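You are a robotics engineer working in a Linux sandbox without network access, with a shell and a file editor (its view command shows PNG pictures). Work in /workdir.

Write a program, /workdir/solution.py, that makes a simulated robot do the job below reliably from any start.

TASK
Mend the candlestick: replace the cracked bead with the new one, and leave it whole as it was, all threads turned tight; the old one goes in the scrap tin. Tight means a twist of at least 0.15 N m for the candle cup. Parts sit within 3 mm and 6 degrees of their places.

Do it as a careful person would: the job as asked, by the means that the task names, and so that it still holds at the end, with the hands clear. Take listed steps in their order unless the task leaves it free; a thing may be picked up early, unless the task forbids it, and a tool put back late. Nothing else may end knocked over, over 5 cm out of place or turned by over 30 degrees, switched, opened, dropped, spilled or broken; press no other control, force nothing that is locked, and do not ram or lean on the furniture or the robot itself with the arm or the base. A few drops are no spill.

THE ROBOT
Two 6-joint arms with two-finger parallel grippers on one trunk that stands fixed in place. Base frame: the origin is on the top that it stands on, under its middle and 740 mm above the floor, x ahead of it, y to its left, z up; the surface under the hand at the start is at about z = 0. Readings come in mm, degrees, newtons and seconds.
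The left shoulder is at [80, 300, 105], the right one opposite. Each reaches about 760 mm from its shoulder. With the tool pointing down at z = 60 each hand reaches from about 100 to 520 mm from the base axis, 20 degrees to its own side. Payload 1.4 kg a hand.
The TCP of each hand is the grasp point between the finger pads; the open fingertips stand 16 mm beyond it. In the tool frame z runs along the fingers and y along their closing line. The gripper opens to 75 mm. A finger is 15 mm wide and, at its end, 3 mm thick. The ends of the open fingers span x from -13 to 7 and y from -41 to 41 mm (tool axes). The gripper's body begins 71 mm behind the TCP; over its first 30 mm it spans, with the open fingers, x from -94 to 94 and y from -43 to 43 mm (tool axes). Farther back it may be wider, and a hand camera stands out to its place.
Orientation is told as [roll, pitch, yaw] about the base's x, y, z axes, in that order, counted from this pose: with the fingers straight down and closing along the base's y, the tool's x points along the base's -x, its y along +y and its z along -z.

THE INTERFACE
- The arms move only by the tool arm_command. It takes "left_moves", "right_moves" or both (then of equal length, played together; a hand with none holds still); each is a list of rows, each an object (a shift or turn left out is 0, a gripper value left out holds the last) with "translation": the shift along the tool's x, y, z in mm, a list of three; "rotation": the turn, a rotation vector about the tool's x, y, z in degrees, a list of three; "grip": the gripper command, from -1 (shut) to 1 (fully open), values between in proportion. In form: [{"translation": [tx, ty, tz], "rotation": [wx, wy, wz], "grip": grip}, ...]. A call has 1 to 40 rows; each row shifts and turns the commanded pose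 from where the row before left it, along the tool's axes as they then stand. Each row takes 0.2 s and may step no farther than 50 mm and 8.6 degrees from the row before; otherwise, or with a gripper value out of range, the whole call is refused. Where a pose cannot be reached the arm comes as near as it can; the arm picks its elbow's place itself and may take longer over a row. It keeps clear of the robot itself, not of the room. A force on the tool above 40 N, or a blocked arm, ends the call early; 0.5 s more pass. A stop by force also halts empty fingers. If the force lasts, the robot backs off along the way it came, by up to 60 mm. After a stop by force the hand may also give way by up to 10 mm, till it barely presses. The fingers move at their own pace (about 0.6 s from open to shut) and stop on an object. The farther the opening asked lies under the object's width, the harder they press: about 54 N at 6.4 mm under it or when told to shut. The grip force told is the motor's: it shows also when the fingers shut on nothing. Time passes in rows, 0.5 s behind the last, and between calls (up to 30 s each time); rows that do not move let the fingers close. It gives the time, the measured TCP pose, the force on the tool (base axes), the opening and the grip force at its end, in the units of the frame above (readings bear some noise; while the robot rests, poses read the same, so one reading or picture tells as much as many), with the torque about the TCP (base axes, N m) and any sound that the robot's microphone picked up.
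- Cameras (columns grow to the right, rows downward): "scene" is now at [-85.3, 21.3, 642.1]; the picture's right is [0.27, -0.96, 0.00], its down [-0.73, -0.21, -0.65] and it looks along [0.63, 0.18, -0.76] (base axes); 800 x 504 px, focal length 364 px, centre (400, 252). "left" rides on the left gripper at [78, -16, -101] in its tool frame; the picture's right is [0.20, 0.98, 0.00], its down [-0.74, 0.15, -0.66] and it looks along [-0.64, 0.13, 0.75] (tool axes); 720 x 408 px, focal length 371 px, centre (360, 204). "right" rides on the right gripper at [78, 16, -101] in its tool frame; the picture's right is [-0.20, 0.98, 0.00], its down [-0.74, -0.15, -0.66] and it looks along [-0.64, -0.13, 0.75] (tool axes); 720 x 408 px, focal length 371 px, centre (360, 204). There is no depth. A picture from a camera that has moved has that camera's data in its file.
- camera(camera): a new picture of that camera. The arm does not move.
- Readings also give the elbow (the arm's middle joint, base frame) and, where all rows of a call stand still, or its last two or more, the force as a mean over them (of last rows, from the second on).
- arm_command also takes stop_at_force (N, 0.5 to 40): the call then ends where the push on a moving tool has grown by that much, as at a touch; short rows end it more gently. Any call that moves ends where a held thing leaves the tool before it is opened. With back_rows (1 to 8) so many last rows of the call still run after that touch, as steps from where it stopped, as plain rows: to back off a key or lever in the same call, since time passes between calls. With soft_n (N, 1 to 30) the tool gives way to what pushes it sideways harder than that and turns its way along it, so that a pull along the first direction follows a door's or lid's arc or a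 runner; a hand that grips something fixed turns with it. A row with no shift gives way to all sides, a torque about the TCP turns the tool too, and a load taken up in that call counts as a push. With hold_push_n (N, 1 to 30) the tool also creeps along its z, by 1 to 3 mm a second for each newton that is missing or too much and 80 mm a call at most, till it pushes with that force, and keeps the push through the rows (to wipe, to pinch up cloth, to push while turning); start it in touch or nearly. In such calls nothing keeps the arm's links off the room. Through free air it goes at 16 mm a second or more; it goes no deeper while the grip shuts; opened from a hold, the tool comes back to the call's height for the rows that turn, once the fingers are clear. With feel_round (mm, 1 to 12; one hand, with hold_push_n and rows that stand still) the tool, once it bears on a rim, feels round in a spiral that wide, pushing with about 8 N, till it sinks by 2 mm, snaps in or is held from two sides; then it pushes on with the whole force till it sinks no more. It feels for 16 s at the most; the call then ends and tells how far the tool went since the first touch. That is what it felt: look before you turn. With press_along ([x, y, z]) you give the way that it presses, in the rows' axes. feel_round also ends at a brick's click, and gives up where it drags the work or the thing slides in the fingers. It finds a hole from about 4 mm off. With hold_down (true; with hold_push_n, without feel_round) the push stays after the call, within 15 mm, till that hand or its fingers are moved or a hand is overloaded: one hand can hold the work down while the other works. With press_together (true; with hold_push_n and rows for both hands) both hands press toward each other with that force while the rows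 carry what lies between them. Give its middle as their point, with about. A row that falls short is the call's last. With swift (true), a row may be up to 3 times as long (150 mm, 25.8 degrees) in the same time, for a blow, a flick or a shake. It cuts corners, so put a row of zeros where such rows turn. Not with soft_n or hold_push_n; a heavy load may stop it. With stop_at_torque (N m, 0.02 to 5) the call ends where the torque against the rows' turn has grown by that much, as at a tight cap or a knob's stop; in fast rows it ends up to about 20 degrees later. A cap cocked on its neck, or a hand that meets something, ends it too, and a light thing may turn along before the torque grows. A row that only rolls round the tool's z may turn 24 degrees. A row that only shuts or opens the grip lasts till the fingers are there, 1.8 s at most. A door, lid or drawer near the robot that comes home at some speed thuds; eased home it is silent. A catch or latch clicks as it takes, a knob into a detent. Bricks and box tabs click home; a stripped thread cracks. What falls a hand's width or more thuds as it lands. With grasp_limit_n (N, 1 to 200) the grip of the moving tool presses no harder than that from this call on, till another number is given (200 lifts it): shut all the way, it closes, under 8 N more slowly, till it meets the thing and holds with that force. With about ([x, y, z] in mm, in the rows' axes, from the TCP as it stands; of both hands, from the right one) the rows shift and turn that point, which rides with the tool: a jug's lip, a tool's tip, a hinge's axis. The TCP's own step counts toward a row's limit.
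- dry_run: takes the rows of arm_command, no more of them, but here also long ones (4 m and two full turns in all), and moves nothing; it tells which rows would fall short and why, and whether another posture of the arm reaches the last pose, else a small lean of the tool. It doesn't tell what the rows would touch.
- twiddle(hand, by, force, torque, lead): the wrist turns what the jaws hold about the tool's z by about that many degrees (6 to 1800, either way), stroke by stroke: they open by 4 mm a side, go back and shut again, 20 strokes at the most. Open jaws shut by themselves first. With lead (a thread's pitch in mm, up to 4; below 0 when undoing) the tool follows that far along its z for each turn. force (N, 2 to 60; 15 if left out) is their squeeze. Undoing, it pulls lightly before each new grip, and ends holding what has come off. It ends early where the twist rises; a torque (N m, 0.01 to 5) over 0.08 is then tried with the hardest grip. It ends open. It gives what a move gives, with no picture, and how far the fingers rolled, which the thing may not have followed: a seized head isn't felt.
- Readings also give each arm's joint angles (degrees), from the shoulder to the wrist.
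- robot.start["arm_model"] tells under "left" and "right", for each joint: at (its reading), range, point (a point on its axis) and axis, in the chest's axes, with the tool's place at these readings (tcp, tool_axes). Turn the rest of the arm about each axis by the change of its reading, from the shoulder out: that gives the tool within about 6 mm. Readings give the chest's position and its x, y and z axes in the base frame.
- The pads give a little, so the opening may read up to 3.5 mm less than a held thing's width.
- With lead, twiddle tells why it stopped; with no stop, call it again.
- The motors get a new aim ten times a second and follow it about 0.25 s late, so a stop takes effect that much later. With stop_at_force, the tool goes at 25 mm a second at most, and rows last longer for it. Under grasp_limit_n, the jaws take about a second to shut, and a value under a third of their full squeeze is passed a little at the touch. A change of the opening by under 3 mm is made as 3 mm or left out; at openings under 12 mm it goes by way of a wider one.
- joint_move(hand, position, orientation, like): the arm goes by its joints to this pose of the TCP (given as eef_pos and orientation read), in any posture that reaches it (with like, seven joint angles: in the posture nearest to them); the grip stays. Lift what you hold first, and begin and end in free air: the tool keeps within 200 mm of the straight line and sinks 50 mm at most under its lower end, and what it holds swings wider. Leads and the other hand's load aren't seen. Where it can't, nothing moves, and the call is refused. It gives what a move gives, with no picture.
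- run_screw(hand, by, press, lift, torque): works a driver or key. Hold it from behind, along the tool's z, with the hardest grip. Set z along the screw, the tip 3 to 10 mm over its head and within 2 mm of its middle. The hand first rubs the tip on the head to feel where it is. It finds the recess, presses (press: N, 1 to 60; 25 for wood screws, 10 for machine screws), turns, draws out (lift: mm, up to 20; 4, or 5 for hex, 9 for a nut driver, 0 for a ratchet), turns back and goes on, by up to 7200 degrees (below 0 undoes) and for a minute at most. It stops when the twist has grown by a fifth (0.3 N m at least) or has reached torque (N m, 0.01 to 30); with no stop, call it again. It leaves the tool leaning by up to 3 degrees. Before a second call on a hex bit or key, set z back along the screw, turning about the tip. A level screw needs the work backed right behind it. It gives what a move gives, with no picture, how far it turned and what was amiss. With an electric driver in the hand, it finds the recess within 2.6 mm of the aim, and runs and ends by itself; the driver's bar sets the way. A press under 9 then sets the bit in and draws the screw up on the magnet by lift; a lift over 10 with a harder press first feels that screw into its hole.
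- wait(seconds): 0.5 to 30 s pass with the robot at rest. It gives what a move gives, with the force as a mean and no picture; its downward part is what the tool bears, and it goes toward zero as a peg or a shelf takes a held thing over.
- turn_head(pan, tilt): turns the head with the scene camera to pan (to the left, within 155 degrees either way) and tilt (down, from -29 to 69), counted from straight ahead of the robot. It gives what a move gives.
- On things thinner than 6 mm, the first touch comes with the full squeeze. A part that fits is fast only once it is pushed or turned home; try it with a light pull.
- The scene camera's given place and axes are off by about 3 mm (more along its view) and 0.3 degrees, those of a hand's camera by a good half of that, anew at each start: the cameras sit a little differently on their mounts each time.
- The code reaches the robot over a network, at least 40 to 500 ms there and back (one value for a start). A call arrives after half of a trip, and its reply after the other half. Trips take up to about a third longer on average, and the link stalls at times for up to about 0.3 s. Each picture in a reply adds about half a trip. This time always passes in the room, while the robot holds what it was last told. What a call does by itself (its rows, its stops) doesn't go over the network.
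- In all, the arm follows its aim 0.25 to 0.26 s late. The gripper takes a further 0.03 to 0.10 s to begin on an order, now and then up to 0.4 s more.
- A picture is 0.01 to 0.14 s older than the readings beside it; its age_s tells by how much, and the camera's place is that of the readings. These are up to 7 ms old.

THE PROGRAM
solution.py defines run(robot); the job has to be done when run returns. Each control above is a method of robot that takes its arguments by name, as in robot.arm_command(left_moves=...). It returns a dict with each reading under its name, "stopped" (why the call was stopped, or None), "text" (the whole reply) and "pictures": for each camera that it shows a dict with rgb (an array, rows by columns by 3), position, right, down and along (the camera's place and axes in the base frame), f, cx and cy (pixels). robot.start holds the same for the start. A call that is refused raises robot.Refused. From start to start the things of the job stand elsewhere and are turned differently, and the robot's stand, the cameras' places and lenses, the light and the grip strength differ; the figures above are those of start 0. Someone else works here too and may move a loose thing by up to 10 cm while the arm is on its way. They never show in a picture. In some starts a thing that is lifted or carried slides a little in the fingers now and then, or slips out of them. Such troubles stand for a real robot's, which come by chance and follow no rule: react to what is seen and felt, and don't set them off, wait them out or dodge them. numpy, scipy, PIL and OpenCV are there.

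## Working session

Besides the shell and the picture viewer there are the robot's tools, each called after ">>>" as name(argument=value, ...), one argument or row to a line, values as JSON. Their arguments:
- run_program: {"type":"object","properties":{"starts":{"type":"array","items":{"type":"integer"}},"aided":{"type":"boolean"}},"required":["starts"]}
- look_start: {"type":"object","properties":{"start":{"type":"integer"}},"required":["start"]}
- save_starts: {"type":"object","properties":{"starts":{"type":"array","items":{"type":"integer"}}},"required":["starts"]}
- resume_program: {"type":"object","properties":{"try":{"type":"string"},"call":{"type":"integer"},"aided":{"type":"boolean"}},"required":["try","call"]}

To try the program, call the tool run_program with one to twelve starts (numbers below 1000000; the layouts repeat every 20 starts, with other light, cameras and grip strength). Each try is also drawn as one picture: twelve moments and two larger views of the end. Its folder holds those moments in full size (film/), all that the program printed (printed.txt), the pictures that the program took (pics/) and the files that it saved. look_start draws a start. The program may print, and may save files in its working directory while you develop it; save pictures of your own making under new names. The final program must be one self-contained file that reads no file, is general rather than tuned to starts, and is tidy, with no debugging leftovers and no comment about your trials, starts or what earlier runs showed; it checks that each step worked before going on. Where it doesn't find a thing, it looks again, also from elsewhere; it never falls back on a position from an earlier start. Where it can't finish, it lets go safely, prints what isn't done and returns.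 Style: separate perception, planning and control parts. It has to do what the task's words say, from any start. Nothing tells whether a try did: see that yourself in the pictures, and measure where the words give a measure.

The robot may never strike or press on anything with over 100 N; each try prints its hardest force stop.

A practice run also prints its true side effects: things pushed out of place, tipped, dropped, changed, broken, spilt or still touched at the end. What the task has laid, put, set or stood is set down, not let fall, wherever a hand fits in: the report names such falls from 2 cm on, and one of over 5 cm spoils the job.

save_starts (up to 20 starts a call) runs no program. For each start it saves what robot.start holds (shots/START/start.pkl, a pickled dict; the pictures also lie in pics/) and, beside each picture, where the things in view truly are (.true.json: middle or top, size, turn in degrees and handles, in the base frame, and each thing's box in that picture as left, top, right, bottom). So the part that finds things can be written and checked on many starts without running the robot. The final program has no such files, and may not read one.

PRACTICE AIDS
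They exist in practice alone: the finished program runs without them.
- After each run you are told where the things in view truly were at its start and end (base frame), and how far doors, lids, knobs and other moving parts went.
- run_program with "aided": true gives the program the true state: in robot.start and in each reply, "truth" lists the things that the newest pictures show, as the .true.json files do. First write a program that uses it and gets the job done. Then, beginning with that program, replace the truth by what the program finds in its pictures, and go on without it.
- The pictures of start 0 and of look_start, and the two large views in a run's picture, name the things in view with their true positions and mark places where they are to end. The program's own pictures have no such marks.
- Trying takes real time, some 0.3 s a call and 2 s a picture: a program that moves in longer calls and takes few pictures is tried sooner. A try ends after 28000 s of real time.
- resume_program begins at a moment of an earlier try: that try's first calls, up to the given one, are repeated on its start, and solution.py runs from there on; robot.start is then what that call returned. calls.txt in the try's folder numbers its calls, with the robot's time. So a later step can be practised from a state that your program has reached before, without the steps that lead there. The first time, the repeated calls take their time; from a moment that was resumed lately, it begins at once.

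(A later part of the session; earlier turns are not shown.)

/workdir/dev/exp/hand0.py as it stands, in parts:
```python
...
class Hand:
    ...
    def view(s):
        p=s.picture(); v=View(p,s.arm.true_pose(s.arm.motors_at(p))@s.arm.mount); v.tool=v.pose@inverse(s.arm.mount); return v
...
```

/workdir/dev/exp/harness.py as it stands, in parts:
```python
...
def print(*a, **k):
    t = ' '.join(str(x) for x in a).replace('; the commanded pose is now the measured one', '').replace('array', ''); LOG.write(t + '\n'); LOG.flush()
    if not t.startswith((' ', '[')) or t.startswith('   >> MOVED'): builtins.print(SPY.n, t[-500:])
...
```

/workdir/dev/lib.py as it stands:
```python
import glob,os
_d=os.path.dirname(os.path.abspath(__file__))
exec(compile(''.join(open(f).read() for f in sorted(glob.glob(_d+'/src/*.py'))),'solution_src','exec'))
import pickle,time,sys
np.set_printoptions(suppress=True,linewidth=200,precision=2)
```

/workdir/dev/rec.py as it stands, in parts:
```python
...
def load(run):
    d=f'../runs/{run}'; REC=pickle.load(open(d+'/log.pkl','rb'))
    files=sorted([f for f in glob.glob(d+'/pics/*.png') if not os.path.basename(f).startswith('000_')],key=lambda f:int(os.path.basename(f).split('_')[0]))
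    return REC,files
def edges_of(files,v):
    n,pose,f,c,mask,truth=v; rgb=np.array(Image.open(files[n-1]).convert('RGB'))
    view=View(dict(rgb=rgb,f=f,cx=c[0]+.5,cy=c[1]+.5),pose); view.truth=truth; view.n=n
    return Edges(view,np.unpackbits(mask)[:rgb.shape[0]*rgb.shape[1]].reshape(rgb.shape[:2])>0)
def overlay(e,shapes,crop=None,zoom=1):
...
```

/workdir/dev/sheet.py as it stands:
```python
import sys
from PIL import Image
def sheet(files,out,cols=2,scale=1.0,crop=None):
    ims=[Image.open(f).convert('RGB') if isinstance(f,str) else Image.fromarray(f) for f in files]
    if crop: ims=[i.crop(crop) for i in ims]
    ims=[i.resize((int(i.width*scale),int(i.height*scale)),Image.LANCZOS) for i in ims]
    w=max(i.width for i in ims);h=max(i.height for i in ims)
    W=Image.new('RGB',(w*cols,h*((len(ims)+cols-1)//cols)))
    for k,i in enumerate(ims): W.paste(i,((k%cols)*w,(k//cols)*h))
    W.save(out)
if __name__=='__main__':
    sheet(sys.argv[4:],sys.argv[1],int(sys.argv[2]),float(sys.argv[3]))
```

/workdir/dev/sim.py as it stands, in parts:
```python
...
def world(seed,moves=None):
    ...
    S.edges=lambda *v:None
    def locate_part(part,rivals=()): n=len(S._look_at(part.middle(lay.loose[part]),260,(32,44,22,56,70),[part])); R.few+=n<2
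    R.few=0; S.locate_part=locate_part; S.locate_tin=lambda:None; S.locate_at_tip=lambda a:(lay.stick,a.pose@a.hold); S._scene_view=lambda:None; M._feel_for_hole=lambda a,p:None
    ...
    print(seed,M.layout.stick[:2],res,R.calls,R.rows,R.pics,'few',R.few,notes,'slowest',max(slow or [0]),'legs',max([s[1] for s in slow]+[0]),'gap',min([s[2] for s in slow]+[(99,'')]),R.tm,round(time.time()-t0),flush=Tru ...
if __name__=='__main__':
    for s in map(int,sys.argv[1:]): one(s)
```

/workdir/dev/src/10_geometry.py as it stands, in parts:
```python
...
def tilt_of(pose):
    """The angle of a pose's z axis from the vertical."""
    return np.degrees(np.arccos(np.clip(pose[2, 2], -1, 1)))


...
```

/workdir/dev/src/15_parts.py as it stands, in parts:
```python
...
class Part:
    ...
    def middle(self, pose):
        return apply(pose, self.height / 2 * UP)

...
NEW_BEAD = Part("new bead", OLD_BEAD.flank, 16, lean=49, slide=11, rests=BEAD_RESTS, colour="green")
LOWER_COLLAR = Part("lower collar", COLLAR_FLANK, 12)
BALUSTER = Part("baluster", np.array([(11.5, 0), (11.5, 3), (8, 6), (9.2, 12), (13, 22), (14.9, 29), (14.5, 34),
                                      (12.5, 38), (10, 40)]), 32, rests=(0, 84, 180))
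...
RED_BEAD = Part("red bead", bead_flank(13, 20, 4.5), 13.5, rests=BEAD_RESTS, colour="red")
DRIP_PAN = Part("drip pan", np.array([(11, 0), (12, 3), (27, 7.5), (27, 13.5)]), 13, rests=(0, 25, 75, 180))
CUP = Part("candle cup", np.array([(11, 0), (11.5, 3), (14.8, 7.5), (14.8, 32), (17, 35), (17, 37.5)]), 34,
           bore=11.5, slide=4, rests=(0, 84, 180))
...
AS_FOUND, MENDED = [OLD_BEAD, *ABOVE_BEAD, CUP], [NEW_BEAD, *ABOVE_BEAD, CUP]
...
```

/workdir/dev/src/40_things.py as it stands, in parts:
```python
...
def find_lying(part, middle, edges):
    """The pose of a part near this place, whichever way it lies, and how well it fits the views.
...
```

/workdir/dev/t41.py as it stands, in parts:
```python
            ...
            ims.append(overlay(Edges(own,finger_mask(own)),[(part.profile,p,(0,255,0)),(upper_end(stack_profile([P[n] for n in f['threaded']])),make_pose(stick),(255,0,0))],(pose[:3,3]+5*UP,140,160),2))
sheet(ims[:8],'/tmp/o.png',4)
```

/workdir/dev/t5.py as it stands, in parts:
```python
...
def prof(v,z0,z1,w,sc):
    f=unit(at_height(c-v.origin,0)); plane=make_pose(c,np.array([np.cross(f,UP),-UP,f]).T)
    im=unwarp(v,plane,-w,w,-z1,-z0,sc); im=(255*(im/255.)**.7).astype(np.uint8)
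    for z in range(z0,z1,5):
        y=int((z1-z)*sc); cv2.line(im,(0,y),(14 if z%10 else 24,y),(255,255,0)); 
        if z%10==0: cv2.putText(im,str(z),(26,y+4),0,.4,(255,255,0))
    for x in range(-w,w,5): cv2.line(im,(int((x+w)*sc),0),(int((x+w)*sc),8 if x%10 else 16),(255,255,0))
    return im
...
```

```bash
cd /workdir/dev; cat > t42.py <<'E'
from rec import *
import collections
P={p.name:p for p in AS_FOUND+[NEW_BEAD]}
def part_of(prof):
    h=prof[-1,1]
    return {28:NEW_BEAD,12:LOWER_COLLAR,40:BALUSTER,20:RED_BEAD,13.5:DRIP_PAN,37.5:CUP}.get(round(h*2)/2)
for run in sys.argv[1:]:
    REC,files=load(run)
    for f in REC['fits']:
        if 'locate_part' not in f['who']: continue
        part=part_of(f['profile']); 
        E=[edges_of(files,v) for v in f['views']]
        t0=time.time(); pose,sc=find_lying(part,part.middle(f['guess']),E); dt=time.time()-t0
        t=f['truth']
        print(run,[e.view.n for e in E],part.name,f"old {f['score']:.2f} new {sc:.2f} tilt {tilt_of(pose):.0f} d",(part.middle(pose)-part.middle(f['pose'])).round(1),t and (t['name'],t['tilt']),f'{dt:.1f}s',flush=True)
E
(OMP_NUM_THREADS=1 ./py t42.py 042_start31 042_start32 042_start33 042_start34 > /tmp/a1 2>&1 & OMP_NUM_THREADS=1 ./py t42.py 042_start35 042_start36 042_start37 042_start38 > /tmp/a2 2>&1; wait); cat /tmp/a1 /tmp/a2
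```

```text
042_start31 [49] new bead old 0.67 new 0.59 tilt 0 d [ 11.2  -4.4 -11. ] ('new bead', 0) 0.8s
042_start31 [50] new bead old 0.59 new 0.66 tilt 40 d [ 8.5  7.1 -4.8] ('new bead', 0) 0.9s
042_start31 [57] lower collar old 0.53 new 0.46 tilt 0 d [-1.6 -7.4  5.1] ('silver collar', 0) 0.5s
042_start31 [58] lower collar old 0.51 new 0.44 tilt 0 d [-11.8  -4.6   7.8] ('silver collar', 0) 0.5s
042_start31 [65] baluster old 0.50 new 0.31 tilt 0 d [-4.2 -8.5  7.1] ('silver baluster', 0) 0.6s
042_start31 [66] baluster old 0.49 new 0.32 tilt 0 d [-10.5  -1.8   8.5] ('silver baluster', 0) 0.6s
042_start31 [73] lower collar old 0.51 new 0.49 tilt 0 d [-0.5 -5.7  3.7] ('silver collar', 0) 0.5s
042_start31 [74] lower collar old 0.49 new 0.47 tilt 0 d [-6.7 -4.1  4.6] ('silver collar', 0) 0.5s
042_start31 [81] red bead old 0.67 new 0.52 tilt 0 d [ -4.3 -12.5   7.4] ('jasper bead', 0) 0.7s
042_start31 [82] red bead old 0.65 new 0.58 tilt 0 d [-12.6  -3.4   7.6] ('jasper bead', 0) 0.7s
042_start31 [89] drip pan old 0.73 new 0.48 tilt 0 d [-6.3 -0.2  7.2] ('drip pan', 0) 0.8s
042_start31 [90] drip pan old 0.65 new 0.45 tilt 0 d [-3.8  7.6  5.9] ('drip pan', 0) 0.9s
042_start31 [97] candle cup old 0.52 new 0.43 tilt 0 d [-6.7 -1.5  6.4] ('candle cup', 0) 0.6s
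042_start31 [98] candle cup old 0.50 new 0.42 tilt 0 d [-8.7  9.3  7.5] ('candle cup', 0) 0.6s
042_start32 [49] new bead old 0.72 new 0.61 tilt 45 d [  4.1 -11.3 -15.7] ('new bead', 0) 1.0s
042_start32 [50] new bead old 0.74 new 0.58 tilt 0 d [  5.8   8.9 -17.9] ('new bead', 0) 0.8s
042_start32 [53] new bead old 0.70 new 0.60 tilt 40 d [-13.   -2.2   7.8] ('new bead', 0) 1.0s
042_start32 [54] new bead old 0.69 new 0.62 tilt 30 d [ -5.4 -11.    8.2] ('new bead', 0) 1.0s
042_start32 [63] lower collar old 0.53 new 0.49 tilt 0 d [-5.8 -0.3  3.5] ('silver collar', 0) 0.5s
042_start32 [70] baluster old 0.49 new 0.48 tilt 0 d [ 0.3  0.4 -0.2] ('silver baluster', 0) 0.6s
042_start32 [71] baluster old 0.45 new 0.45 tilt 0 d [-0.3 -0.2  0. ] ('silver baluster', 0) 0.6s
042_start32 [79] baluster old 0.40 new 0.38 tilt 0 d [-3.6  1.3  2.4] ('silver baluster', 0) 0.6s
042_start32 [80] baluster old 0.48 new 0.46 tilt 0 d [-2.4 -1.8  1.9] ('silver baluster', 0) 0.7s
042_start32 [89] lower collar old 0.56 new 0.50 tilt 0 d [-0.1  7.6 -4.9] ('silver collar', 0) 0.4s
042_start32 [90] lower collar old 0.52 new 0.49 tilt 0 d [ 3.6  2.9 -3. ] ('silver collar', 0) 0.5s
042_start32 [97] red bead old 0.67 new 0.59 tilt 0 d [-2.6 -7.3  4.7] ('jasper bead', 0) 0.8s
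042_start32 [98] red bead old 0.65 new 0.60 tilt 0 d [-7.9 -1.7  4.7] ('jasper bead', 0) 0.8s
042_start32 [105] drip pan old 0.67 new 0.58 tilt 0 d [-2.6 -3.9  3.2] ('drip pan', 0) 1.0s
042_start32 [106] drip pan old 0.67 new 0.56 tilt 0 d [-5.5  0.6  4. ] ('drip pan', 0) 1.0s
042_start32 [113] candle cup old 0.65 new 0.63 tilt 0 d [-1.  -0.1  1.4] ('candle cup', 0) 0.7s
042_start32 [114] candle cup old 0.41 new 0.37 tilt 0 d [-4.1  4.5  3.7] ('candle cup', 0) 0.7s
042_start33 [48] new bead old 0.58 new 0.54 tilt 0 d [ 7.6 -5.1 -6. ] ('new bead', 0) 0.9s
042_start33 [49] new bead old 0.59 new 0.63 tilt 30 d [ 9.1  3.2 -4.2] ('new bead', 0) 1.0s
042_start33 [56] lower collar old 0.53 new 0.50 tilt 0 d [-0.2  6.8 -4.2] ('silver collar', 0) 0.5s
042_start33 [57] lower collar old 0.49 new 0.48 tilt 0 d [ 4.   3.4 -3.2] ('silver collar', 0) 0.5s
042_start33 [64] baluster old 0.49 new 0.49 tilt 0 d [ 0.   0.  -0.1] ('silver baluster', 0) 0.7s
042_start33 [65] baluster old 0.47 new 0.46 tilt 0 d [-1.9 -0.7  1.4] ('silver baluster', 0) 0.7s
042_start33 [72] lower collar old 0.54 new 0.52 tilt 0 d [ 1.6  1.7 -1.5] ('silver collar', 0) 0.5s
042_start33 [73] lower collar old 0.51 new 0.51 tilt 0 d [-2.5  0.2  1.5] ('silver collar', 0) 0.5s
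042_start33 [80] red bead old 0.65 new 0.60 tilt 0 d [-2.6 -3.9  2.8] ('jasper bead', 0) 0.8s
042_start33 [81] red bead old 0.63 new 0.59 tilt 0 d [-5.8 -0.3  3.1] ('jasper bead', 0) 0.8s
042_start33 [88] drip pan old 0.68 new 0.66 tilt 0 d [ 0.4 -0.3 -0.7] ('drip pan', 0) 1.0s
042_start33 [89] drip pan old 0.66 new 0.64 tilt 0 d [-0.6 -0.1  0.7] ('drip pan', 0) 1.0s
042_start33 [96] candle cup old 0.50 new 0.49 tilt 0 d [-2.3 -1.7  1.5] ('candle cup', 0) 0.7s
042_start33 [97] candle cup old 0.49 new 0.49 tilt 0 d [ 1.5 -0.4 -0.8] ('candle cup', 0) 0.7s
042_start34 [48] new bead old 0.68 new 0.54 tilt 0 d [ 16.2  -8.4 -15.6] ('new bead', 0) 0.9s
042_start34 [49] new bead old 0.64 new 0.52 tilt 0 d [ 15.   10.6 -15.6] ('new bead', 0) 0.9s
042_start34 [56] lower collar old 0.53 new 0.51 tilt 0 d [ 0.3  1.2 -0.9] ('silver collar', 0) 0.5s
042_start34 [57] lower collar old 0.52 new 0.50 tilt 0 d [-1.7 -0.9  1. ] ('silver collar', 0) 0.5s
042_start34 [64] baluster old 0.40 new 0.36 tilt 0 d [-3.6 -3.8  5.1] ('silver baluster', 0) 0.7s
042_start34 [65] baluster old 0.47 new 0.41 tilt 0 d [-5.7  1.3  3.8] ('silver baluster', 0) 0.6s
042_start34 [72] lower collar old 0.55 new 0.54 tilt 0 d [-0.  -0.1  0.3] ('silver collar', 0) 0.5s
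042_start34 [73] lower collar old 0.53 new 0.52 tilt 0 d [-0.7 -0.3  0.3] ('silver collar', 0) 0.5s
042_start34 [80] lower collar old 0.14 new 0.24 tilt 85 d [20.9 25.8 19.9] ('silver collar', 0) 0.6s
042_start34 [81] lower collar old 0.16 new 0.21 tilt 105 d [-44.2   2.8  19.9] ('cracked bead', 0) 0.6s
042_start34 [82] lower collar old 0.13 new 0.13 tilt 85 d [-33.8  29.1  16.4] ('cracked bead', 0) 0.6s
042_start34 [85] lower collar old 0.07 new 0.13 tilt 105 d [-10.6 -17.   19.9] ('silver collar', 0) 0.6s
042_start34 [86] lower collar old 0.11 new 0.09 tilt 0 d [-22.6  -3.8   7.6] ('silver collar', 0) 0.5s
042_start34 [88] lower collar old 0.59 new 0.58 tilt 0 d [ 0.5  0.8 -1. ] ('silver collar', 0) 0.5s
042_start34 [89] lower collar old 0.51 new 0.50 tilt 0 d [-2.1 -0.1  1.3] ('silver collar', 0) 0.5s
042_start34 [90] lower collar old 0.51 new 0.50 tilt 0 d [-2.9 -0.6  1.7] ('silver collar', 0) 0.5s
042_start34 [91] lower collar old 0.60 new 0.58 tilt 0 d [ 0.5  1.2 -1.9] ('silver collar', 0) 0.4s
042_start34 [98] red bead old 0.72 new 0.66 tilt 0 d [-6.5 -4.6  7. ] ('jasper bead', 0) 0.8s
042_start34 [99] red bead old 0.62 new 0.55 tilt 0 d [-7.6  3.4  4.5] ('jasper bead', 0) 0.8s
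042_start34 [108] drip pan old 0.71 new 0.68 tilt 0 d [-0.2  0.7  1.3] ('drip pan', 0) 0.9s
042_start34 [109] drip pan old 0.68 new 0.62 tilt 0 d [-2.3  0.4  1.7] ('drip pan', 0) 1.0s
042_start34 [116] candle cup old 0.51 new 0.47 tilt 0 d [-3.  -3.9  2.8] ('candle cup', 0) 0.7s
042_start34 [117] candle cup old 0.50 new 0.47 tilt 0 d [-5.9 -0.1  3.4] ('candle cup', 0) 0.7s
042_start35 [59] new bead old 0.04 new 0.00 tilt 55 d [-8.9 -6.6 12. ] ('silver collar', 0) 1.0s
042_start35 [60] new bead old 0.04 new 0.00 tilt 65 d [ 5.4 -4.1 14.3] ('silver collar', 0) 1.0s
042_start35 [61] new bead old 0.17 new 0.00 tilt 45 d [7.5 1.4 4.5] ('cracked bead', 39) 1.0s
042_start35 [62] new bead old 0.10 new 0.00 tilt 35 d [ 13.5 -48.3  13.8] ('cracked bead', 39) 1.0s
042_start35 [64] new bead old 0.40 new 0.44 tilt 45 d [-1.9 -6.2 -2.1] ('cracked bead', 39) 1.0s
042_start35 [65] new bead old 0.21 new 0.36 tilt 65 d [-2.   5.4  5.3] ('cracked bead', 39) 0.9s
042_start35 [75] new bead old 0.04 new 0.00 tilt 65 d [ 6.7 -9.3 15. ] ('silver collar', 0) 1.0s
042_start35 [76] new bead old 0.07 new 0.00 tilt 65 d [-8.1 -2.2  9.5] ('silver collar', 0) 0.9s
042_start35 [77] new bead old 0.17 new 0.00 tilt 45 d [7.7 1.7 4.6] ('cracked bead', 39) 0.9s
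042_start35 [78] new bead old 0.09 new 0.00 tilt 35 d [  5.7 -34.1  11.3] ('cracked bead', 39) 0.9s
042_start35 [80] new bead old 0.39 new 0.54 tilt 50 d [ -2.1 -10.4  -1.9] ('cracked bead', 39) 0.9s
042_start35 [81] new bead old 0.21 new 0.37 tilt 65 d [-3.7  6.8  9.5] ('cracked bead', 39) 0.8s
042_start35 [91] new bead old 0.04 new 0.00 tilt 55 d [-7.3 -4.6 10.6] ('silver collar', 0) 0.9s
042_start35 [92] new bead old 0.03 new 0.00 tilt 65 d [  7.8 -12.2  14.9] ('silver collar', 0) 0.9s
042_start35 [93] new bead old 0.17 new 0.00 tilt 45 d [7.4 1.1 4.3] ('cracked bead', 39) 0.9s
042_start35 [94] new bead old 0.08 new 0.00 tilt 35 d [  1.9 -23.2  13.2] ('cracked bead', 39) 0.9s
042_start35 [96] new bead old 0.40 new 0.53 tilt 50 d [-0.1 -5.1 -0.6] ('cracked bead', 39) 0.9s
042_start35 [97] new bead old 0.23 new 0.38 tilt 65 d [-5.2  9.4 15. ] ('cracked bead', 39) 0.7s
042_start35 [107] new bead old 0.04 new 0.00 tilt 55 d [-10.1  -7.3   9.9] ('silver collar', 0) 0.9s
042_start35 [108] new bead old 0.03 new 0.00 tilt 60 d [ 0.4 -9.7 14.3] ('silver collar', 0) 1.0s
042_start35 [109] new bead old 0.18 new 0.00 tilt 45 d [8.  1.5 4.5] ('cracked bead', 39) 1.0s
042_start35 [110] new bead old 0.11 new 0.00 tilt 35 d [ -1.1 -32.4  12.3] ('cracked bead', 39) 1.0s
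042_start35 [112] new bead old 0.41 new 0.53 tilt 50 d [-2.  -9.4 -1.7] ('cracked bead', 39) 1.0s
042_start35 [113] new bead old 0.23 new 0.38 tilt 65 d [-4.7  8.4 13.3] ('cracked bead', 39) 0.9s
042_start35 [123] new bead old 0.04 new 0.00 tilt 55 d [-10.1 -17.2  15. ] ('silver collar', 0) 1.0s
042_start35 [124] new bead old 0.03 new 0.00 tilt 65 d [  1.2 -20.8  14.1] ('silver collar', 0) 1.0s
042_start35 [125] new bead old 0.17 new 0.00 tilt 40 d [8.1 1.5 4.5] ('cracked bead', 39) 1.0s
042_start35 [126] new bead old 0.12 new 0.00 tilt 35 d [  8.1 -37.8   8.1] ('cracked bead', 39) 1.0s
042_start35 [128] new bead old 0.38 new 0.55 tilt 50 d [ -1.8 -10.4  -2.1] ('cracked bead', 39) 1.0s
042_start35 [129] new bead old 0.22 new 0.38 tilt 90 d [-2.4  8.9 15.4] ('cracked bead', 39) 0.9s
042_start35 [139] new bead old 0.04 new 0.00 tilt 55 d [-12.5  -8.4  14.9] ('silver collar', 0) 1.0s
042_start35 [140] new bead old 0.03 new 0.00 tilt 55 d [ 9.2 -7.4 15. ] ('silver collar', 0) 1.1s
042_start35 [141] new bead old 0.17 new 0.00 tilt 40 d [7.6 1.4 4.1] ('cracked bead', 39) 1.0s
042_start35 [142] new bead old 0.09 new 0.00 tilt 35 d [  5.3 -29.7   5.6] ('cracked bead', 39) 1.0s
042_start35 [144] new bead old 0.39 new 0.54 tilt 50 d [ -2.  -10.3  -1.9] ('cracked bead', 39) 1.0s
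042_start35 [145] new bead old 0.23 new 0.39 tilt 90 d [0.8 4.3 5.8] ('cracked bead', 39) 0.8s
042_start35 [155] new bead old 0.06 new 0.00 tilt 0 d [ 2.6 -6.7 -2.1] ('silver collar', 0) 0.8s
042_start35 [156] new bead old 0.03 new 0.00 tilt 60 d [  1.2 -11.7   4.7] ('silver collar', 0) 1.0s
042_start35 [157] new bead old 0.17 new 0.00 tilt 45 d [8.1 1.8 4.8] ('cracked bead', 39) 1.0s
042_start35 [158] new bead old 0.12 new 0.00 tilt 35 d [  7.  -37.9   8.1] ('cracked bead', 39) 0.9s
042_start35 [160] new bead old 0.40 new 0.53 tilt 50 d [-2.2 -9.9 -1.9] ('cracked bead', 39) 1.0s
042_start35 [161] new bead old 0.24 new 0.38 tilt 90 d [-1.7  8.3 14. ] ('cracked bead', 39) 0.9s
042_start35 [164] new bead old 0.40 new 0.46 tilt 45 d [-0.8 -2.6 -0.5] ('cracked bead', 39) 1.0s
042_start35 [167] new bead old 0.40 new 0.50 tilt 40 d [ 0.4 -1.3 -1.3] ('cracked bead', 39) 1.0s
042_start35 [170] new bead old 0.23 new 0.38 tilt 85 d [-2.5  9.3 15.4] ('cracked bead', 39) 0.8s
042_start35 [180] new bead old 0.03 new 0.00 tilt 55 d [-12.3 -14.7  12.2] ('silver collar', 0) 1.0s
042_start35 [181] new bead old 0.03 new 0.00 tilt 65 d [-40.5 -17.4  14.9] ('silver collar', 0) 1.0s
042_start35 [183] new bead old 0.38 new 0.52 tilt 60 d [-0.3 -6.  -0.6] ('cracked bead', 39) 1.0s
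042_start35 [184] new bead old 0.23 new 0.37 tilt 65 d [-4.9  8.5 14.7] ('cracked bead', 39) 0.9s
042_start35 [187] new bead old 0.40 new 0.55 tilt 50 d [-1.2 -7.7 -0.9] ('cracked bead', 39) 1.0s
042_start36 [43] baluster old 0.09 new 0.16 tilt 180 d [ 18.   33.5 -11.9] ('candle cup', 0) 0.6s
042_start36 [44] baluster old 0.09 new 0.18 tilt 84 d [ 47.1 -21.2 -17.2] ('candle cup', 0) 0.7s
042_start36 [45] baluster old 0.12 new 0.39 tilt 79 d [ -0.7 -30.3 -18. ] ('silver baluster', 84) 0.5s
042_start36 [47] baluster old 0.05 new 0.23 tilt 89 d [-56.4  12.6 -14.2] ('silver baluster', 84) 0.7s
042_start36 [48] baluster old 0.08 new 0.36 tilt 84 d [  3.5  36.1 -12.2] ('silver baluster', 84) 0.8s
042_start36 [50] baluster old 0.17 new 0.27 tilt 69 d [ -1.6  -2.4 -10.1] ('jasper bead', 0) 0.8s
042_start36 [51] baluster old 0.11 new 0.18 tilt 69 d [ 10.9 -32.7  -2.9] ('jasper bead', 0) 0.7s
042_start36 [52] baluster old 0.08 new 0.14 tilt 84 d [-12.7  28.4  -3.4] ('drip pan', 0) 0.8s
042_start36 [53] baluster old 0.05 new 0.16 tilt 74 d [18.3 52.1  3.2] ('drip pan', 0) 0.7s
042_start36 [56] baluster old 0.04 new 0.13 tilt 74 d [ 67.1 -12.8 -13.8] ('silver collar', 0) 0.7s
042_start36 [57] baluster old 0.07 new 0.17 tilt 89 d [35.7 40.  -4. ] ('silver collar', 0) 0.8s
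042_start36 [58] baluster old 0.08 new 0.14 tilt 79 d [ 15.6 -13.4  -0.4] ('jasper bead', 0) 0.8s
042_start36 [61] baluster old 0.05 new 0.11 tilt 89 d [ 52.7   8.7 -17.6] ('candlestick leaflet', 0) 0.7s
042_start36 [62] baluster old 0.10 new 0.16 tilt 180 d [-3.1 -8.5 -8.4] ('candle cup', 0) 0.6s
042_start36 [63] baluster old 0.08 new 0.27 tilt 99 d [ 34.4  28.6 -16.8] ('candle cup', 0) 0.8s
042_start36 [65] baluster old 0.05 new 0.21 tilt 69 d [-29.1  -2.9   5.7] ('silver baluster', 84) 0.8s
042_start36 [66] baluster old 0.02 new 0.13 tilt 69 d [-6.3  4.2  5. ] ('silver baluster', 84) 0.8s
042_start36 [67] baluster old 0.04 new 0.16 tilt 84 d [  5.1  -3.2 -18. ] ('cracked bead', 0) 0.8s
042_start36 [68] baluster old 0.08 new 0.21 tilt 180 d [20.1 20.3 -7.5] ('cracked bead', 0) 0.6s
042_start36 [70] baluster old 0.13 new 0.15 tilt 84 d [  2.5 -19.9   0.8] ('candle cup', 0) 0.8s
042_start36 [71] baluster old 0.12 new 0.15 tilt 180 d [-18.6 -15.2   4. ] ('candle cup', 0) 0.6s
042_start36 [72] baluster old 0.05 new 0.13 tilt 84 d [ 49.8  38.  -18. ] ('candlestick leaflet', 0) 0.8s
042_start36 [76] baluster old 0.03 new 0.14 tilt 84 d [  0.1 -12.3   5.7] ('candlestick leaflet', 0) 0.8s
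042_start36 [77] baluster old 0.11 new 0.31 tilt 69 d [ 4.5  0.6 -8.2] ('silver baluster', 84) 0.8s
042_start36 [78] baluster old 0.07 new 0.14 tilt 69 d [  6.4  22.2 -10.9] ('silver baluster', 84) 0.8s
042_start36 [80] baluster old 0.05 new 0.12 tilt 69 d [-23.3   1.4  -7.5] ('silver baluster', 84) 0.8s
042_start36 [81] baluster old 0.05 new 0.13 tilt 79 d [ 10.2  26.5 -18. ] ('silver baluster', 84) 0.8s
042_start36 [83] baluster old 0.04 new 0.13 tilt 84 d [17.5 -2.8 -1.9] ('candlestick leaflet', 0) 0.8s
042_start36 [84] baluster old 0.05 new 0.13 tilt 84 d [7.3 2.8 3.6] ('candlestick leaflet', 0) 0.8s
042_start36 [85] baluster old 0.09 new 0.24 tilt 89 d [  3.8 -49.3 -18. ] ('silver baluster', 84) 0.8s
042_start36 [86] baluster old 0.01 new 0.01 tilt 74 d [-20.8   3.6   2.3] ('silver baluster', 84) 0.8s
042_start36 [89] baluster old 0.09 new 0.19 tilt 84 d [ 46.7 -14.2 -13.2] ('jasper bead', 0) 0.8s
042_start36 [90] baluster old 0.12 new 0.22 tilt 69 d [58.9 16.  -6.5] ('jasper bead', 0) 0.8s
042_start36 [91] baluster old 0.12 new 0.22 tilt 79 d [ 44.6 -29.3   5.7] ('candle cup', 0) 0.8s
042_start36 [92] baluster old 0.20 new 0.19 tilt 0 d [ 3.2  1.1 -3.8] ('candle cup', 0) 0.6s
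042_start36 [95] baluster old 0.11 new 0.15 tilt 89 d [ 13.    2.2 -17.2] ('cracked bead', 0) 0.8s
< truncated lines 155-265 >
....05 new 0.11 tilt 74 d [-40.8  17.  -18. ] ('drip pan', 0) 0.5s
042_start36 [330] baluster old 0.07 new 0.16 tilt 74 d [  6.   43.  -17.8] ('drip pan', 0) 0.5s
042_start36 [332] baluster old 0.09 new 0.16 tilt 89 d [ 54.7  -0.2 -17.4] ('new bead', 0) 0.5s
042_start36 [333] baluster old 0.06 new 0.12 tilt 84 d [10.4 22.4 -2.9] ('new bead', 0) 0.5s
042_start36 [339] baluster old 0.16 new 0.25 tilt 0 d [26.8  5.8 -1.1] ('candlestick leaflet', 0) 0.4s
042_start36 [340] baluster old 0.14 new 0.24 tilt 74 d [ 45.8 -15.8   5.7] ('jasper bead', 0) 0.5s
042_start36 [343] baluster old 0.16 new 0.27 tilt 99 d [ 35.4 -21.5   2.7] ('jasper bead', 0) 0.7s
042_start36 [344] baluster old 0.23 new 0.37 tilt 180 d [-12.5 -13.2   5.7] ('candle cup', 0) 0.5s
042_start36 [345] baluster old 0.23 new 0.37 tilt 180 d [-16.7   8.7   7.1] ('candle cup', 0) 0.5s
042_start36 [348] baluster old 0.09 new 0.14 tilt 84 d [21.1  9.7 -4. ] ('jasper bead', 0) 0.9s
042_start36 [349] baluster old 0.08 new 0.15 tilt 89 d [46.  34.1 -1.7] ('silver collar', 0) 0.9s
042_start36 [350] baluster old 0.04 new 0.12 tilt 84 d [ 57.7 -12.8 -12.6] ('silver collar', 0) 0.8s
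042_start36 [355] baluster old 0.04 new 0.21 tilt 94 d [-17.2  11.  -15.1] ('candlestick leaflet', 0) 0.8s
042_start36 [356] baluster old 0.14 new 0.13 tilt 0 d [-7.9 -4.4 10.1] ('new bead', 0) 0.6s
042_start36 [357] baluster old 0.11 new 0.16 tilt 74 d [ 19.1 -31.6  -1.7] ('new bead', 0) 0.8s
042_start36 [361] baluster old 0.11 new 0.24 tilt 74 d [ 43.7  -4.4 -15.1] ('candlestick leaflet', 0) 0.8s
042_start36 [362] baluster old 0.09 new 0.26 tilt 84 d [  2.3 -13.8 -16.8] ('candlestick leaflet', 0) 0.8s
042_start36 [365] baluster old 0.05 new 0.12 tilt 84 d [15.5  7.9 -1.2] ('candlestick leaflet', 0) 0.8s
042_start36 [366] baluster old 0.05 new 0.14 tilt 84 d [4.4 3.3 5.5] ('candlestick leaflet', 0) 0.8s
042_start36 [367] baluster old 0.08 new 0.26 tilt 89 d [  4.2 -50.2 -17.4] ('cracked bead', 39) 0.8s
042_start36 [368] baluster old 0.01 new 0.01 tilt 79 d [-18.6  15.3  -8.6] ('cracked bead', 39) 0.8s
042_start36 [371] baluster old 0.06 new 0.15 tilt 69 d [ 28.8 -39.6 -13.8] ('cracked bead', 39) 0.8s
042_start36 [372] baluster old 0.03 new 0.09 tilt 74 d [ 60.3  12.9 -18. ] ('cracked bead', 39) 0.8s
042_start36 [375] baluster old 0.09 new 0.19 tilt 74 d [ 33.5 -32.6  -7.5] ('jasper bead', 0) 0.8s
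042_start36 [376] baluster old 0.25 new 0.38 tilt 180 d [ 5.4  0.2 -6.1] ('candle cup', 0) 0.6s
042_start36 [377] baluster old 0.25 new 0.37 tilt 180 d [ 7.8  8.3 -8.8] ('candle cup', 0) 0.7s
042_start36 [378] baluster old 0.23 new 0.39 tilt 180 d [-5.7 -6.8  0.4] ('candle cup', 0) 0.7s
042_start36 [379] baluster old 0.25 new 0.39 tilt 180 d [ 0.8  3.2 -3.1] ('candle cup', 0) 0.6s
042_start36 [386] baluster old 0.18 new 0.22 tilt 0 d [ 21.6   4.8 -11.9] ('candlestick leaflet', 0) 0.6s
042_start36 [387] baluster old 0.12 new 0.24 tilt 84 d [ 46.4 -10.9   5.7] ('jasper bead', 0) 0.9s
042_start36 [390] baluster old 0.16 new 0.26 tilt 99 d [ 34.8 -22.6   1.9] ('jasper bead', 0) 0.9s
042_start36 [391] baluster old 0.22 new 0.35 tilt 180 d [-13.6 -11.2   9. ] ('candle cup', 0) 0.6s
042_start36 [392] baluster old 0.24 new 0.37 tilt 180 d [-17.8   7.3  10.1] ('candle cup', 0) 0.6s
042_start36 [395] baluster old 0.08 new 0.14 tilt 84 d [22.4  2.3 -5. ] ('jasper bead', 0) 0.8s
042_start36 [396] baluster old 0.06 new 0.15 tilt 84 d [-11.6  41.  -10.1] ('drip pan', 0) 0.8s
042_start36 [397] baluster old 0.04 new 0.13 tilt 84 d [ 50.7  28.8 -18. ] ('drip pan', 0) 0.8s
042_start36 [402] baluster old 0.05 new 0.16 tilt 99 d [-15.    2.6 -10.3] ('candlestick leaflet', 0) 0.8s
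042_start36 [403] baluster old 0.11 new 0.18 tilt 69 d [-10.7   0.4   1.1] ('new bead', 0) 0.8s
042_start36 [404] baluster old 0.11 new 0.25 tilt 74 d [ 12.5 -36.9  -2.1] ('new bead', 0) 0.8s
042_start36 [408] baluster old 0.12 new 0.24 tilt 74 d [ 43.1  -3.5 -14.7] ('candlestick leaflet', 0) 0.7s
042_start36 [409] baluster old 0.09 new 0.26 tilt 84 d [ -9.7  -8.5 -11.9] ('candlestick leaflet', 0) 0.6s
042_start36 [412] baluster old 0.09 new 0.26 tilt 84 d [ 36.1 -17.  -18. ] ('cracked bead', 39) 0.6s
042_start36 [413] baluster old 0.00 new 0.01 tilt 74 d [-31.2 -15.3  -7.8] ('cracked bead', 39) 0.6s
042_start36 [414] baluster old 0.04 new 0.12 tilt 84 d [17.5 -4.9 -1.5] ('candlestick leaflet', 0) 0.6s
042_start36 [415] baluster old 0.04 new 0.13 tilt 84 d [18.2 16.5 -3.6] ('candlestick leaflet', 0) 0.6s
042_start36 [418] baluster old 0.09 new 0.17 tilt 79 d [ 35.8 -18.9 -13. ] ('jasper bead', 0) 0.6s
042_start36 [419] baluster old 0.12 new 0.25 tilt 79 d [53.3 14.5 -1.7] ('jasper bead', 0) 0.6s
042_start36 [422] baluster old 0.06 new 0.10 tilt 74 d [-44.7  12.7 -18. ] ('drip pan', 0) 0.6s
042_start36 [423] baluster old 0.07 new 0.15 tilt 74 d [  1.8  49.  -18. ] ('drip pan', 0) 0.6s
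042_start36 [425] baluster old 0.08 new 0.17 tilt 84 d [ 47.8  35.1 -16.6] ('new bead', 0) 0.5s
042_start36 [426] baluster old 0.06 new 0.15 tilt 74 d [ -1.5 -13.6 -12.2] ('new bead', 0) 0.5s
042_start36 [432] baluster old 0.15 new 0.24 tilt 0 d [23.5  4.2 -9.6] ('candlestick leaflet', 0) 0.4s
042_start36 [433] baluster old 0.15 new 0.25 tilt 74 d [39.9 -4.6  5.7] ('jasper bead', 0) 0.5s
042_start36 [436] baluster old 0.15 new 0.27 tilt 99 d [ 39.4 -25.8  -2.3] ('jasper bead', 0) 0.5s
042_start36 [437] baluster old 0.17 new 0.35 tilt 180 d [-12.9  -7.2   3.1] ('candle cup', 0) 0.4s
042_start36 [438] baluster old 0.22 new 0.36 tilt 180 d [-20.    5.1   7.8] ('candle cup', 0) 0.4s
042_start36 [441] baluster old 0.08 new 0.14 tilt 84 d [13.9  4.1  0.2] ('jasper bead', 0) 0.5s
042_start36 [442] baluster old 0.07 new 0.14 tilt 84 d [ -4.4  38.1 -11.9] ('drip pan', 0) 0.5s
042_start36 [443] baluster old 0.04 new 0.13 tilt 74 d [ 45.8  34.9 -17.8] ('drip pan', 0) 0.5s
042_start36 [448] baluster old 0.05 new 0.15 tilt 99 d [-9.6  7.9 -9.4] ('candlestick leaflet', 0) 0.5s
042_start36 [449] baluster old 0.12 new 0.12 tilt 0 d [-6.9 -4.5  9.2] ('new bead', 0) 0.4s
042_start36 [450] baluster old 0.12 new 0.25 tilt 74 d [  9.8 -37.2  -4.6] ('new bead', 0) 0.5s
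042_start36 [454] baluster old 0.11 new 0.25 tilt 74 d [ 41.5  -3.4 -14.3] ('candlestick leaflet', 0) 0.5s
042_start36 [455] baluster old 0.08 new 0.26 tilt 84 d [-9.6 -5.2  3.4] ('candlestick leaflet', 0) 0.5s
042_start36 [458] baluster old 0.03 new 0.13 tilt 84 d [30.3 -0.8  5.7] ('candlestick leaflet', 0) 0.5s
042_start36 [459] baluster old 0.05 new 0.14 tilt 89 d [10.4  3.6  1.3] ('candlestick leaflet', 0) 0.5s
042_start36 [460] baluster old 0.00 new 0.02 tilt 79 d [ -3.2 -32.8  -1.9] ('cracked bead', 39) 0.5s
042_start36 [461] baluster old 0.00 new 0.01 tilt 74 d [41.2 -1.3 -6.9] ('cracked bead', 39) 0.5s
042_start36 [464] baluster old 0.09 new 0.19 tilt 84 d [ 35.4 -15.5 -12. ] ('jasper bead', 0) 0.5s
042_start36 [465] baluster old 0.12 new 0.25 tilt 79 d [62.  19.2 -9.2] ('jasper bead', 0) 0.5s
042_start36 [468] baluster old 0.05 new 0.12 tilt 74 d [-41.2  29.7 -18. ] ('drip pan', 0) 0.5s
042_start36 [469] baluster old 0.07 new 0.14 tilt 74 d [  3.6  47.9 -17.2] ('drip pan', 0) 0.4s
042_start36 [471] baluster old 0.09 new 0.15 tilt 89 d [ 58.1  -0.5 -18. ] ('new bead', 0) 0.5s
042_start36 [472] baluster old 0.06 new 0.17 tilt 94 d [ -5.  -36.9 -17.2] ('new bead', 0) 0.5s
042_start36 [478] baluster old 0.18 new 0.24 tilt 0 d [ 20.5   5.3 -11.5] ('candlestick leaflet', 0) 0.4s
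042_start36 [479] baluster old 0.15 new 0.26 tilt 74 d [41.3 -6.1  5.7] ('jasper bead', 0) 0.5s
042_start36 [482] baluster old 0.15 new 0.27 tilt 99 d [ 38.2 -25.4  -1.7] ('jasper bead', 0) 0.5s
042_start36 [483] baluster old 0.17 new 0.35 tilt 180 d [-12.1  -8.3   4. ] ('candle cup', 0) 0.4s
042_start36 [484] baluster old 0.21 new 0.35 tilt 180 d [-18.8   8.7  11.1] ('candle cup', 0) 0.4s
042_start36 [487] baluster old 0.03 new 0.12 tilt 79 d [46.7 -4.1  3.8] ('silver collar', 0) 0.5s
042_start36 [488] baluster old 0.08 new 0.15 tilt 79 d [ 8.4 25.5 -1.7] ('silver collar', 0) 0.5s
042_start36 [489] baluster old 0.09 new 0.14 tilt 79 d [17.4 37.3 -1.2] ('jasper bead', 0) 0.5s
042_start36 [494] baluster old 0.05 new 0.13 tilt 84 d [ -6.8   8.2 -11.7] ('candlestick leaflet', 0) 0.5s
042_start36 [495] baluster old 0.14 new 0.14 tilt 0 d [-7.8 -4.9  9.9] ('new bead', 0) 0.5s
042_start36 [496] baluster old 0.11 new 0.17 tilt 69 d [ 22.  -32.9  -1.7] ('new bead', 0) 0.7s
042_start36 [500] baluster old 0.11 new 0.25 tilt 74 d [ 46.8   1.9 -17.2] ('candlestick leaflet', 0) 0.7s
042_start36 [501] baluster old 0.08 new 0.26 tilt 84 d [  0.2 -12.4 -14.3] ('candlestick leaflet', 0) 0.7s
042_start36 [504] baluster old 0.05 new 0.12 tilt 84 d [16.  -2.1 -1.3] ('candlestick leaflet', 0) 0.7s
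042_start36 [505] baluster old 0.05 new 0.14 tilt 84 d [8.6 2.5 2.7] ('candlestick leaflet', 0) 0.7s
042_start36 [506] baluster old 0.08 new 0.26 tilt 84 d [ 34.9 -21.  -18. ] ('cracked bead', 39) 0.7s
042_start36 [507] baluster old 0.01 new 0.01 tilt 89 d [38.5  0.6  3.2] ('cracked bead', 39) 0.7s
042_start36 [510] baluster old 0.09 new 0.16 tilt 79 d [  0.5 -12.8 -17.8] ('candlestick leaflet', 0) 0.7s
042_start36 [511] baluster old 0.10 new 0.22 tilt 79 d [ 48.1  18.4 -16.4] ('candlestick leaflet', 0) 0.7s
042_start36 [513] baluster old 0.05 new 0.20 tilt 69 d [-31.4  -2.3   5.7] ('silver baluster', 84) 0.7s
042_start36 [514] baluster old 0.03 new 0.12 tilt 69 d [-1.1  5.1  5.7] ('silver baluster', 84) 0.5s
042_start36 [516] baluster old 0.25 new 0.37 tilt 180 d [ 7.3  8.6 -8.6] ('candle cup', 0) 0.5s
042_start36 [517] baluster old 0.26 new 0.35 tilt 180 d [-4.6  2.2  1.1] ('candle cup', 0) 0.4s
042_start36 [518] baluster old 0.25 new 0.37 tilt 180 d [-0.8  3.8 -2.2] ('candle cup', 0) 0.6s
042_start36 [519] baluster old 0.23 new 0.38 tilt 180 d [-5.5 -3.9  2.6] ('candle cup', 0) 0.6s
042_start36 [526] baluster old 0.21 new 0.24 tilt 0 d [ 23.2   2.8 -11.1] ('candlestick leaflet', 0) 0.4s
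042_start36 [527] baluster old 0.13 new 0.25 tilt 84 d [ 58.8 -15.    5.7] ('jasper bead', 0) 0.5s
042_start36 [530] baluster old 0.15 new 0.26 tilt 99 d [ 41.6 -27.6  -2.9] ('jasper bead', 0) 0.5s
042_start36 [531] baluster old 0.18 new 0.37 tilt 180 d [-14.3  -9.8   5.4] ('candle cup', 0) 0.4s
042_start36 [532] baluster old 0.21 new 0.34 tilt 180 d [-19.3   5.5   7.6] ('candle cup', 0) 0.4s
042_start36 [535] baluster old 0.03 new 0.13 tilt 74 d [ 47.7 -11.8   0.8] ('silver collar', 0) 0.5s
042_start36 [536] baluster old 0.08 new 0.15 tilt 79 d [10.6 27.1 -2.5] ('silver collar', 0) 0.6s
042_start36 [537] baluster old 0.09 new 0.14 tilt 84 d [21.7 15.4 -4.4] ('jasper bead', 0) 0.6s
042_start36 [542] baluster old 0.05 new 0.15 tilt 99 d [ -8.4   8.1 -11.1] ('candlestick leaflet', 0) 0.7s
042_start36 [543] baluster old 0.13 new 0.16 tilt 84 d [ -0.1 -21.    3.4] ('new bead', 0) 0.7s
042_start36 [544] baluster old 0.11 new 0.17 tilt 69 d [ 18.  -32.6  -1.7] ('new bead', 0) 0.7s
042_start36 [548] baluster old 0.11 new 0.18 tilt 74 d [ 47.1  15.1 -17. ] ('candlestick leaflet', 0) 0.7s
042_start36 [549] baluster old 0.09 new 0.26 tilt 84 d [-18.1  -1.8   5.7] ('candlestick leaflet', 0) 0.7s
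042_start36 [552] baluster old 0.08 new 0.25 tilt 84 d [ 35.6 -19.7 -17.6] ('cracked bead', 39) 0.7s
042_start36 [553] baluster old 0.01 new 0.01 tilt 79 d [ 17.7 -10.2   3.8] ('cracked bead', 39) 0.7s
042_start36 [554] baluster old 0.04 new 0.12 tilt 84 d [ 10.1 -11.3   1.5] ('candlestick leaflet', 0) 0.8s
042_start36 [555] baluster old 0.04 new 0.13 tilt 84 d [ 19.5 -11.3  -0.2] ('candlestick leaflet', 0) 0.8s
042_start36 [558] baluster old 0.08 new 0.19 tilt 74 d [ 34.2 -22.6 -12.2] ('jasper bead', 0) 0.7s
042_start36 [559] baluster old 0.12 new 0.24 tilt 79 d [ 47.5  15.4 -13.8] ('jasper bead', 0) 0.7s
042_start36 [562] baluster old 0.05 new 0.24 tilt 74 d [-39.6  61.2 -17.8] ('drip pan', 0) 0.7s
042_start36 [563] baluster old 0.07 new 0.14 tilt 84 d [ 12.   55.4 -16.6] ('drip pan', 0) 0.7s
042_start36 [565] baluster old 0.08 new 0.16 tilt 74 d [ 53.6  12.1 -16.3] ('new bead', 0) 0.7s
042_start36 [566] baluster old 0.05 new 0.15 tilt 69 d [-10.  -51.5  -7.3] ('new bead', 0) 0.7s
042_start37 [49] new bead old 0.58 new 0.54 tilt 0 d [ 6.2 -5.  -4.7] ('new bead', 0) 0.8s
042_start37 [50] new bead old 0.59 new 0.54 tilt 0 d [ 7.1  2.6 -4.7] ('new bead', 0) 0.8s
042_start37 [57] lower collar old 0.56 new 0.51 tilt 0 d [-5.6 -5.7  5.3] ('silver collar', 0) 0.5s
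042_start37 [58] lower collar old 0.54 new 0.46 tilt 0 d [-8.4  1.5  5.7] ('silver collar', 0) 0.4s
042_start37 [65] baluster old 0.43 new 0.40 tilt 0 d [-0.9  3.7  4. ] ('silver baluster', 0) 0.6s
042_start37 [66] baluster old 0.44 new 0.41 tilt 0 d [-3.9  1.5  2.8] ('silver baluster', 0) 0.6s
042_start37 [75] baluster old 0.45 new 0.42 tilt 0 d [-3.3  3.2  3. ] ('silver baluster', 0) 0.6s
042_start37 [76] baluster old 0.55 new 0.51 tilt 0 d [-3.6 -0.4  5.3] ('silver baluster', 0) 0.6s
042_start37 [85] lower collar old 0.52 new 0.51 tilt 0 d [-0.   0.9 -0.8] ('silver collar', 0) 0.4s
042_start37 [86] lower collar old 0.51 new 0.49 tilt 0 d [-2.1 -0.9  1.3] ('silver collar', 0) 0.3s
042_start37 [93] red bead old 0.65 new 0.51 tilt 0 d [ -7.  -10.9   7.8] ('jasper bead', 0) 0.8s
042_start37 [94] red bead old 0.61 new 0.55 tilt 0 d [-9.8  0.   5.5] ('jasper bead', 0) 0.8s
042_start37 [101] drip pan old 0.65 new 0.60 tilt 0 d [-1.6 -4.3  3. ] ('drip pan', 0) 0.9s
042_start37 [102] drip pan old 0.66 new 0.56 tilt 0 d [-4.6 -0.9  3.4] ('drip pan', 0) 0.9s
042_start37 [109] candle cup old 0.51 new 0.46 tilt 0 d [-4.2 -4.9  3.5] ('candle cup', 0) 0.7s
042_start37 [110] candle cup old 0.51 new 0.46 tilt 0 d [-6.5  1.   4. ] ('candle cup', 0) 0.7s
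042_start38 [48] new bead old 0.54 new 0.57 tilt 30 d [14.8 -7.9 -8.2] ('new bead', 0) 1.0s
042_start38 [49] new bead old 0.58 new 0.60 tilt 30 d [15.7  8.9 -8.6] ('new bead', 0) 1.0s
042_start38 [56] lower collar old 0.52 new 0.50 tilt 0 d [ 1.9  3.2 -2.2] ('silver collar', 0) 0.5s
042_start38 [57] lower collar old 0.50 new 0.49 tilt 0 d [ 0.2  0.2 -0.1] ('silver collar', 0) 0.5s
042_start38 [64] baluster old 0.48 new 0.45 tilt 0 d [ 0.7  3.9 -2.6] ('silver baluster', 0) 0.6s
042_start38 [65] baluster old 0.44 new 0.41 tilt 0 d [ 2.5  1.  -2.2] ('silver baluster', 0) 0.7s
042_start38 [72] lower collar old 0.53 new 0.52 tilt 0 d [-0.7 -0.4  0.7] ('silver collar', 0) 0.5s
042_start38 [73] lower collar old 0.51 new 0.50 tilt 0 d [-2.6  0.4  1.5] ('silver collar', 0) 0.5s
042_start38 [80] red bead old 0.60 new 0.59 tilt 0 d [-0.5 -5.5 -3.5] ('jasper bead', 0) 0.7s
042_start38 [87] drip pan old 0.63 new 0.61 tilt 0 d [ 0.5  0.9 -0.3] ('drip pan', 0) 0.9s
042_start38 [88] drip pan old 0.66 new 0.65 tilt 0 d [ 0.3  0.3 -0.1] ('drip pan', 0) 1.0s
042_start38 [95] candle cup old 0.49 new 0.47 tilt 0 d [-3.9 -1.7  2.4] ('candle cup', 0) 0.7s
042_start38 [96] candle cup old 0.52 new 0.50 tilt 0 d [-2.9  2.1  1.8] ('candle cup', 0) 0.6s
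```

```bash
cd /workdir/dev; cat > t43.py <<'E'
from rec import *
def part_of(prof):
    h=prof[-1,1]
    return {28:NEW_BEAD,12:LOWER_COLLAR,40:BALUSTER,20:RED_BEAD,13.5:DRIP_PAN,37.5:CUP}.get(round(h*2)/2)
def pairs(run,only=None):
    REC,files=load(run); F=[f for f in REC['fits'] if 'locate_part' in f['who']]
    for a,b in zip(F,F[1:]):
        if b['views'][0][0]==a['views'][0][0]+1 and a['profile'].shape==b['profile'].shape and min(a['score'],b['score'])>.3 and a['truth']==b['truth']:
            part=part_of(a['profile'])
            if only and part not in only: continue
            yield part,a,[edges_of(files,f['views'][0]) for f in(a,b)]
if __name__=='__main__':
    ims=[]
    for run in sys.argv[1:]:
        for part,f,E in pairs(run,[NEW_BEAD,RED_BEAD]):
            pose,sc=find_lying(part,part.middle(f['guess']),E)
            print(run,part.name,f'{sc:.2f} {tilt_of(pose):.0f}',part.middle(pose),f['truth']['centre'],f['truth']['size'])
            for e in E: ims.append(overlay(e,[(part.profile,pose,(255,255,0))],(part.middle(pose),70,70),3))
    sheet(ims,'/tmp/o.png',8) if 0 else cv2.imwrite('/tmp/o.png',np.vstack([np.hstack((ims+[ims[0]*0]*8)[i:i+8]) for i in range(0,len(ims),8)])[...,::-1])
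E
./py t43.py 042_start31 042_start32 042_start33 042_start34 042_start37 042_start38
```

```text
042_start31 new bead 0.60 0 [263.64 307.31  20.14] [275.0, 310.0, 22.0] [36.0, 36.0, 28.0]
042_start31 red bead 0.62 0 [318.44 479.39   6.16] [329.0, 481.0, 10.0] [27.0, 27.0, 20.0]
042_start32 new bead 0.60 0 [191.15 333.58  25.65] [205.0, 332.0, 22.0] [36.0, 36.0, 28.0]
042_start32 new bead 0.56 0 [452.39 517.07  13.83] [468.0, 516.0, 14.0] [36.0, 36.0, 28.0]
042_start32 red bead 0.59 0 [362.8  490.43  10.57] [379.0, 489.0, 10.0] [27.0, 27.0, 20.0]
042_start33 new bead 0.57 0 [267.36 249.75  23.79] [274.0, 251.0, 22.0] [36.0, 36.0, 28.0]
042_start33 red bead 0.58 0 [370.71 413.74  10.84] [378.0, 417.0, 10.0] [27.0, 27.0, 20.0]
042_start34 new bead 0.57 0 [245.58 281.94  23.99] [255.0, 282.0, 22.0] [36.0, 36.0, 28.0]
042_start34 red bead 0.62 0 [478.02 270.67   7.78] [487.0, 272.0, 10.0] [27.0, 27.0, 20.0]
042_start37 new bead 0.57 0 [289.4  226.77  22.6 ] [303.0, 229.0, 22.0] [36.0, 36.0, 28.0]
042_start37 red bead 0.55 0 [423.47 433.57   7.07] [436.0, 436.0, 10.0] [27.0, 27.0, 20.0]
042_start38 new bead 0.54 0 [282.05 286.73  25.67] [296.0, 288.0, 22.0] [36.0, 36.0, 28.0]
```

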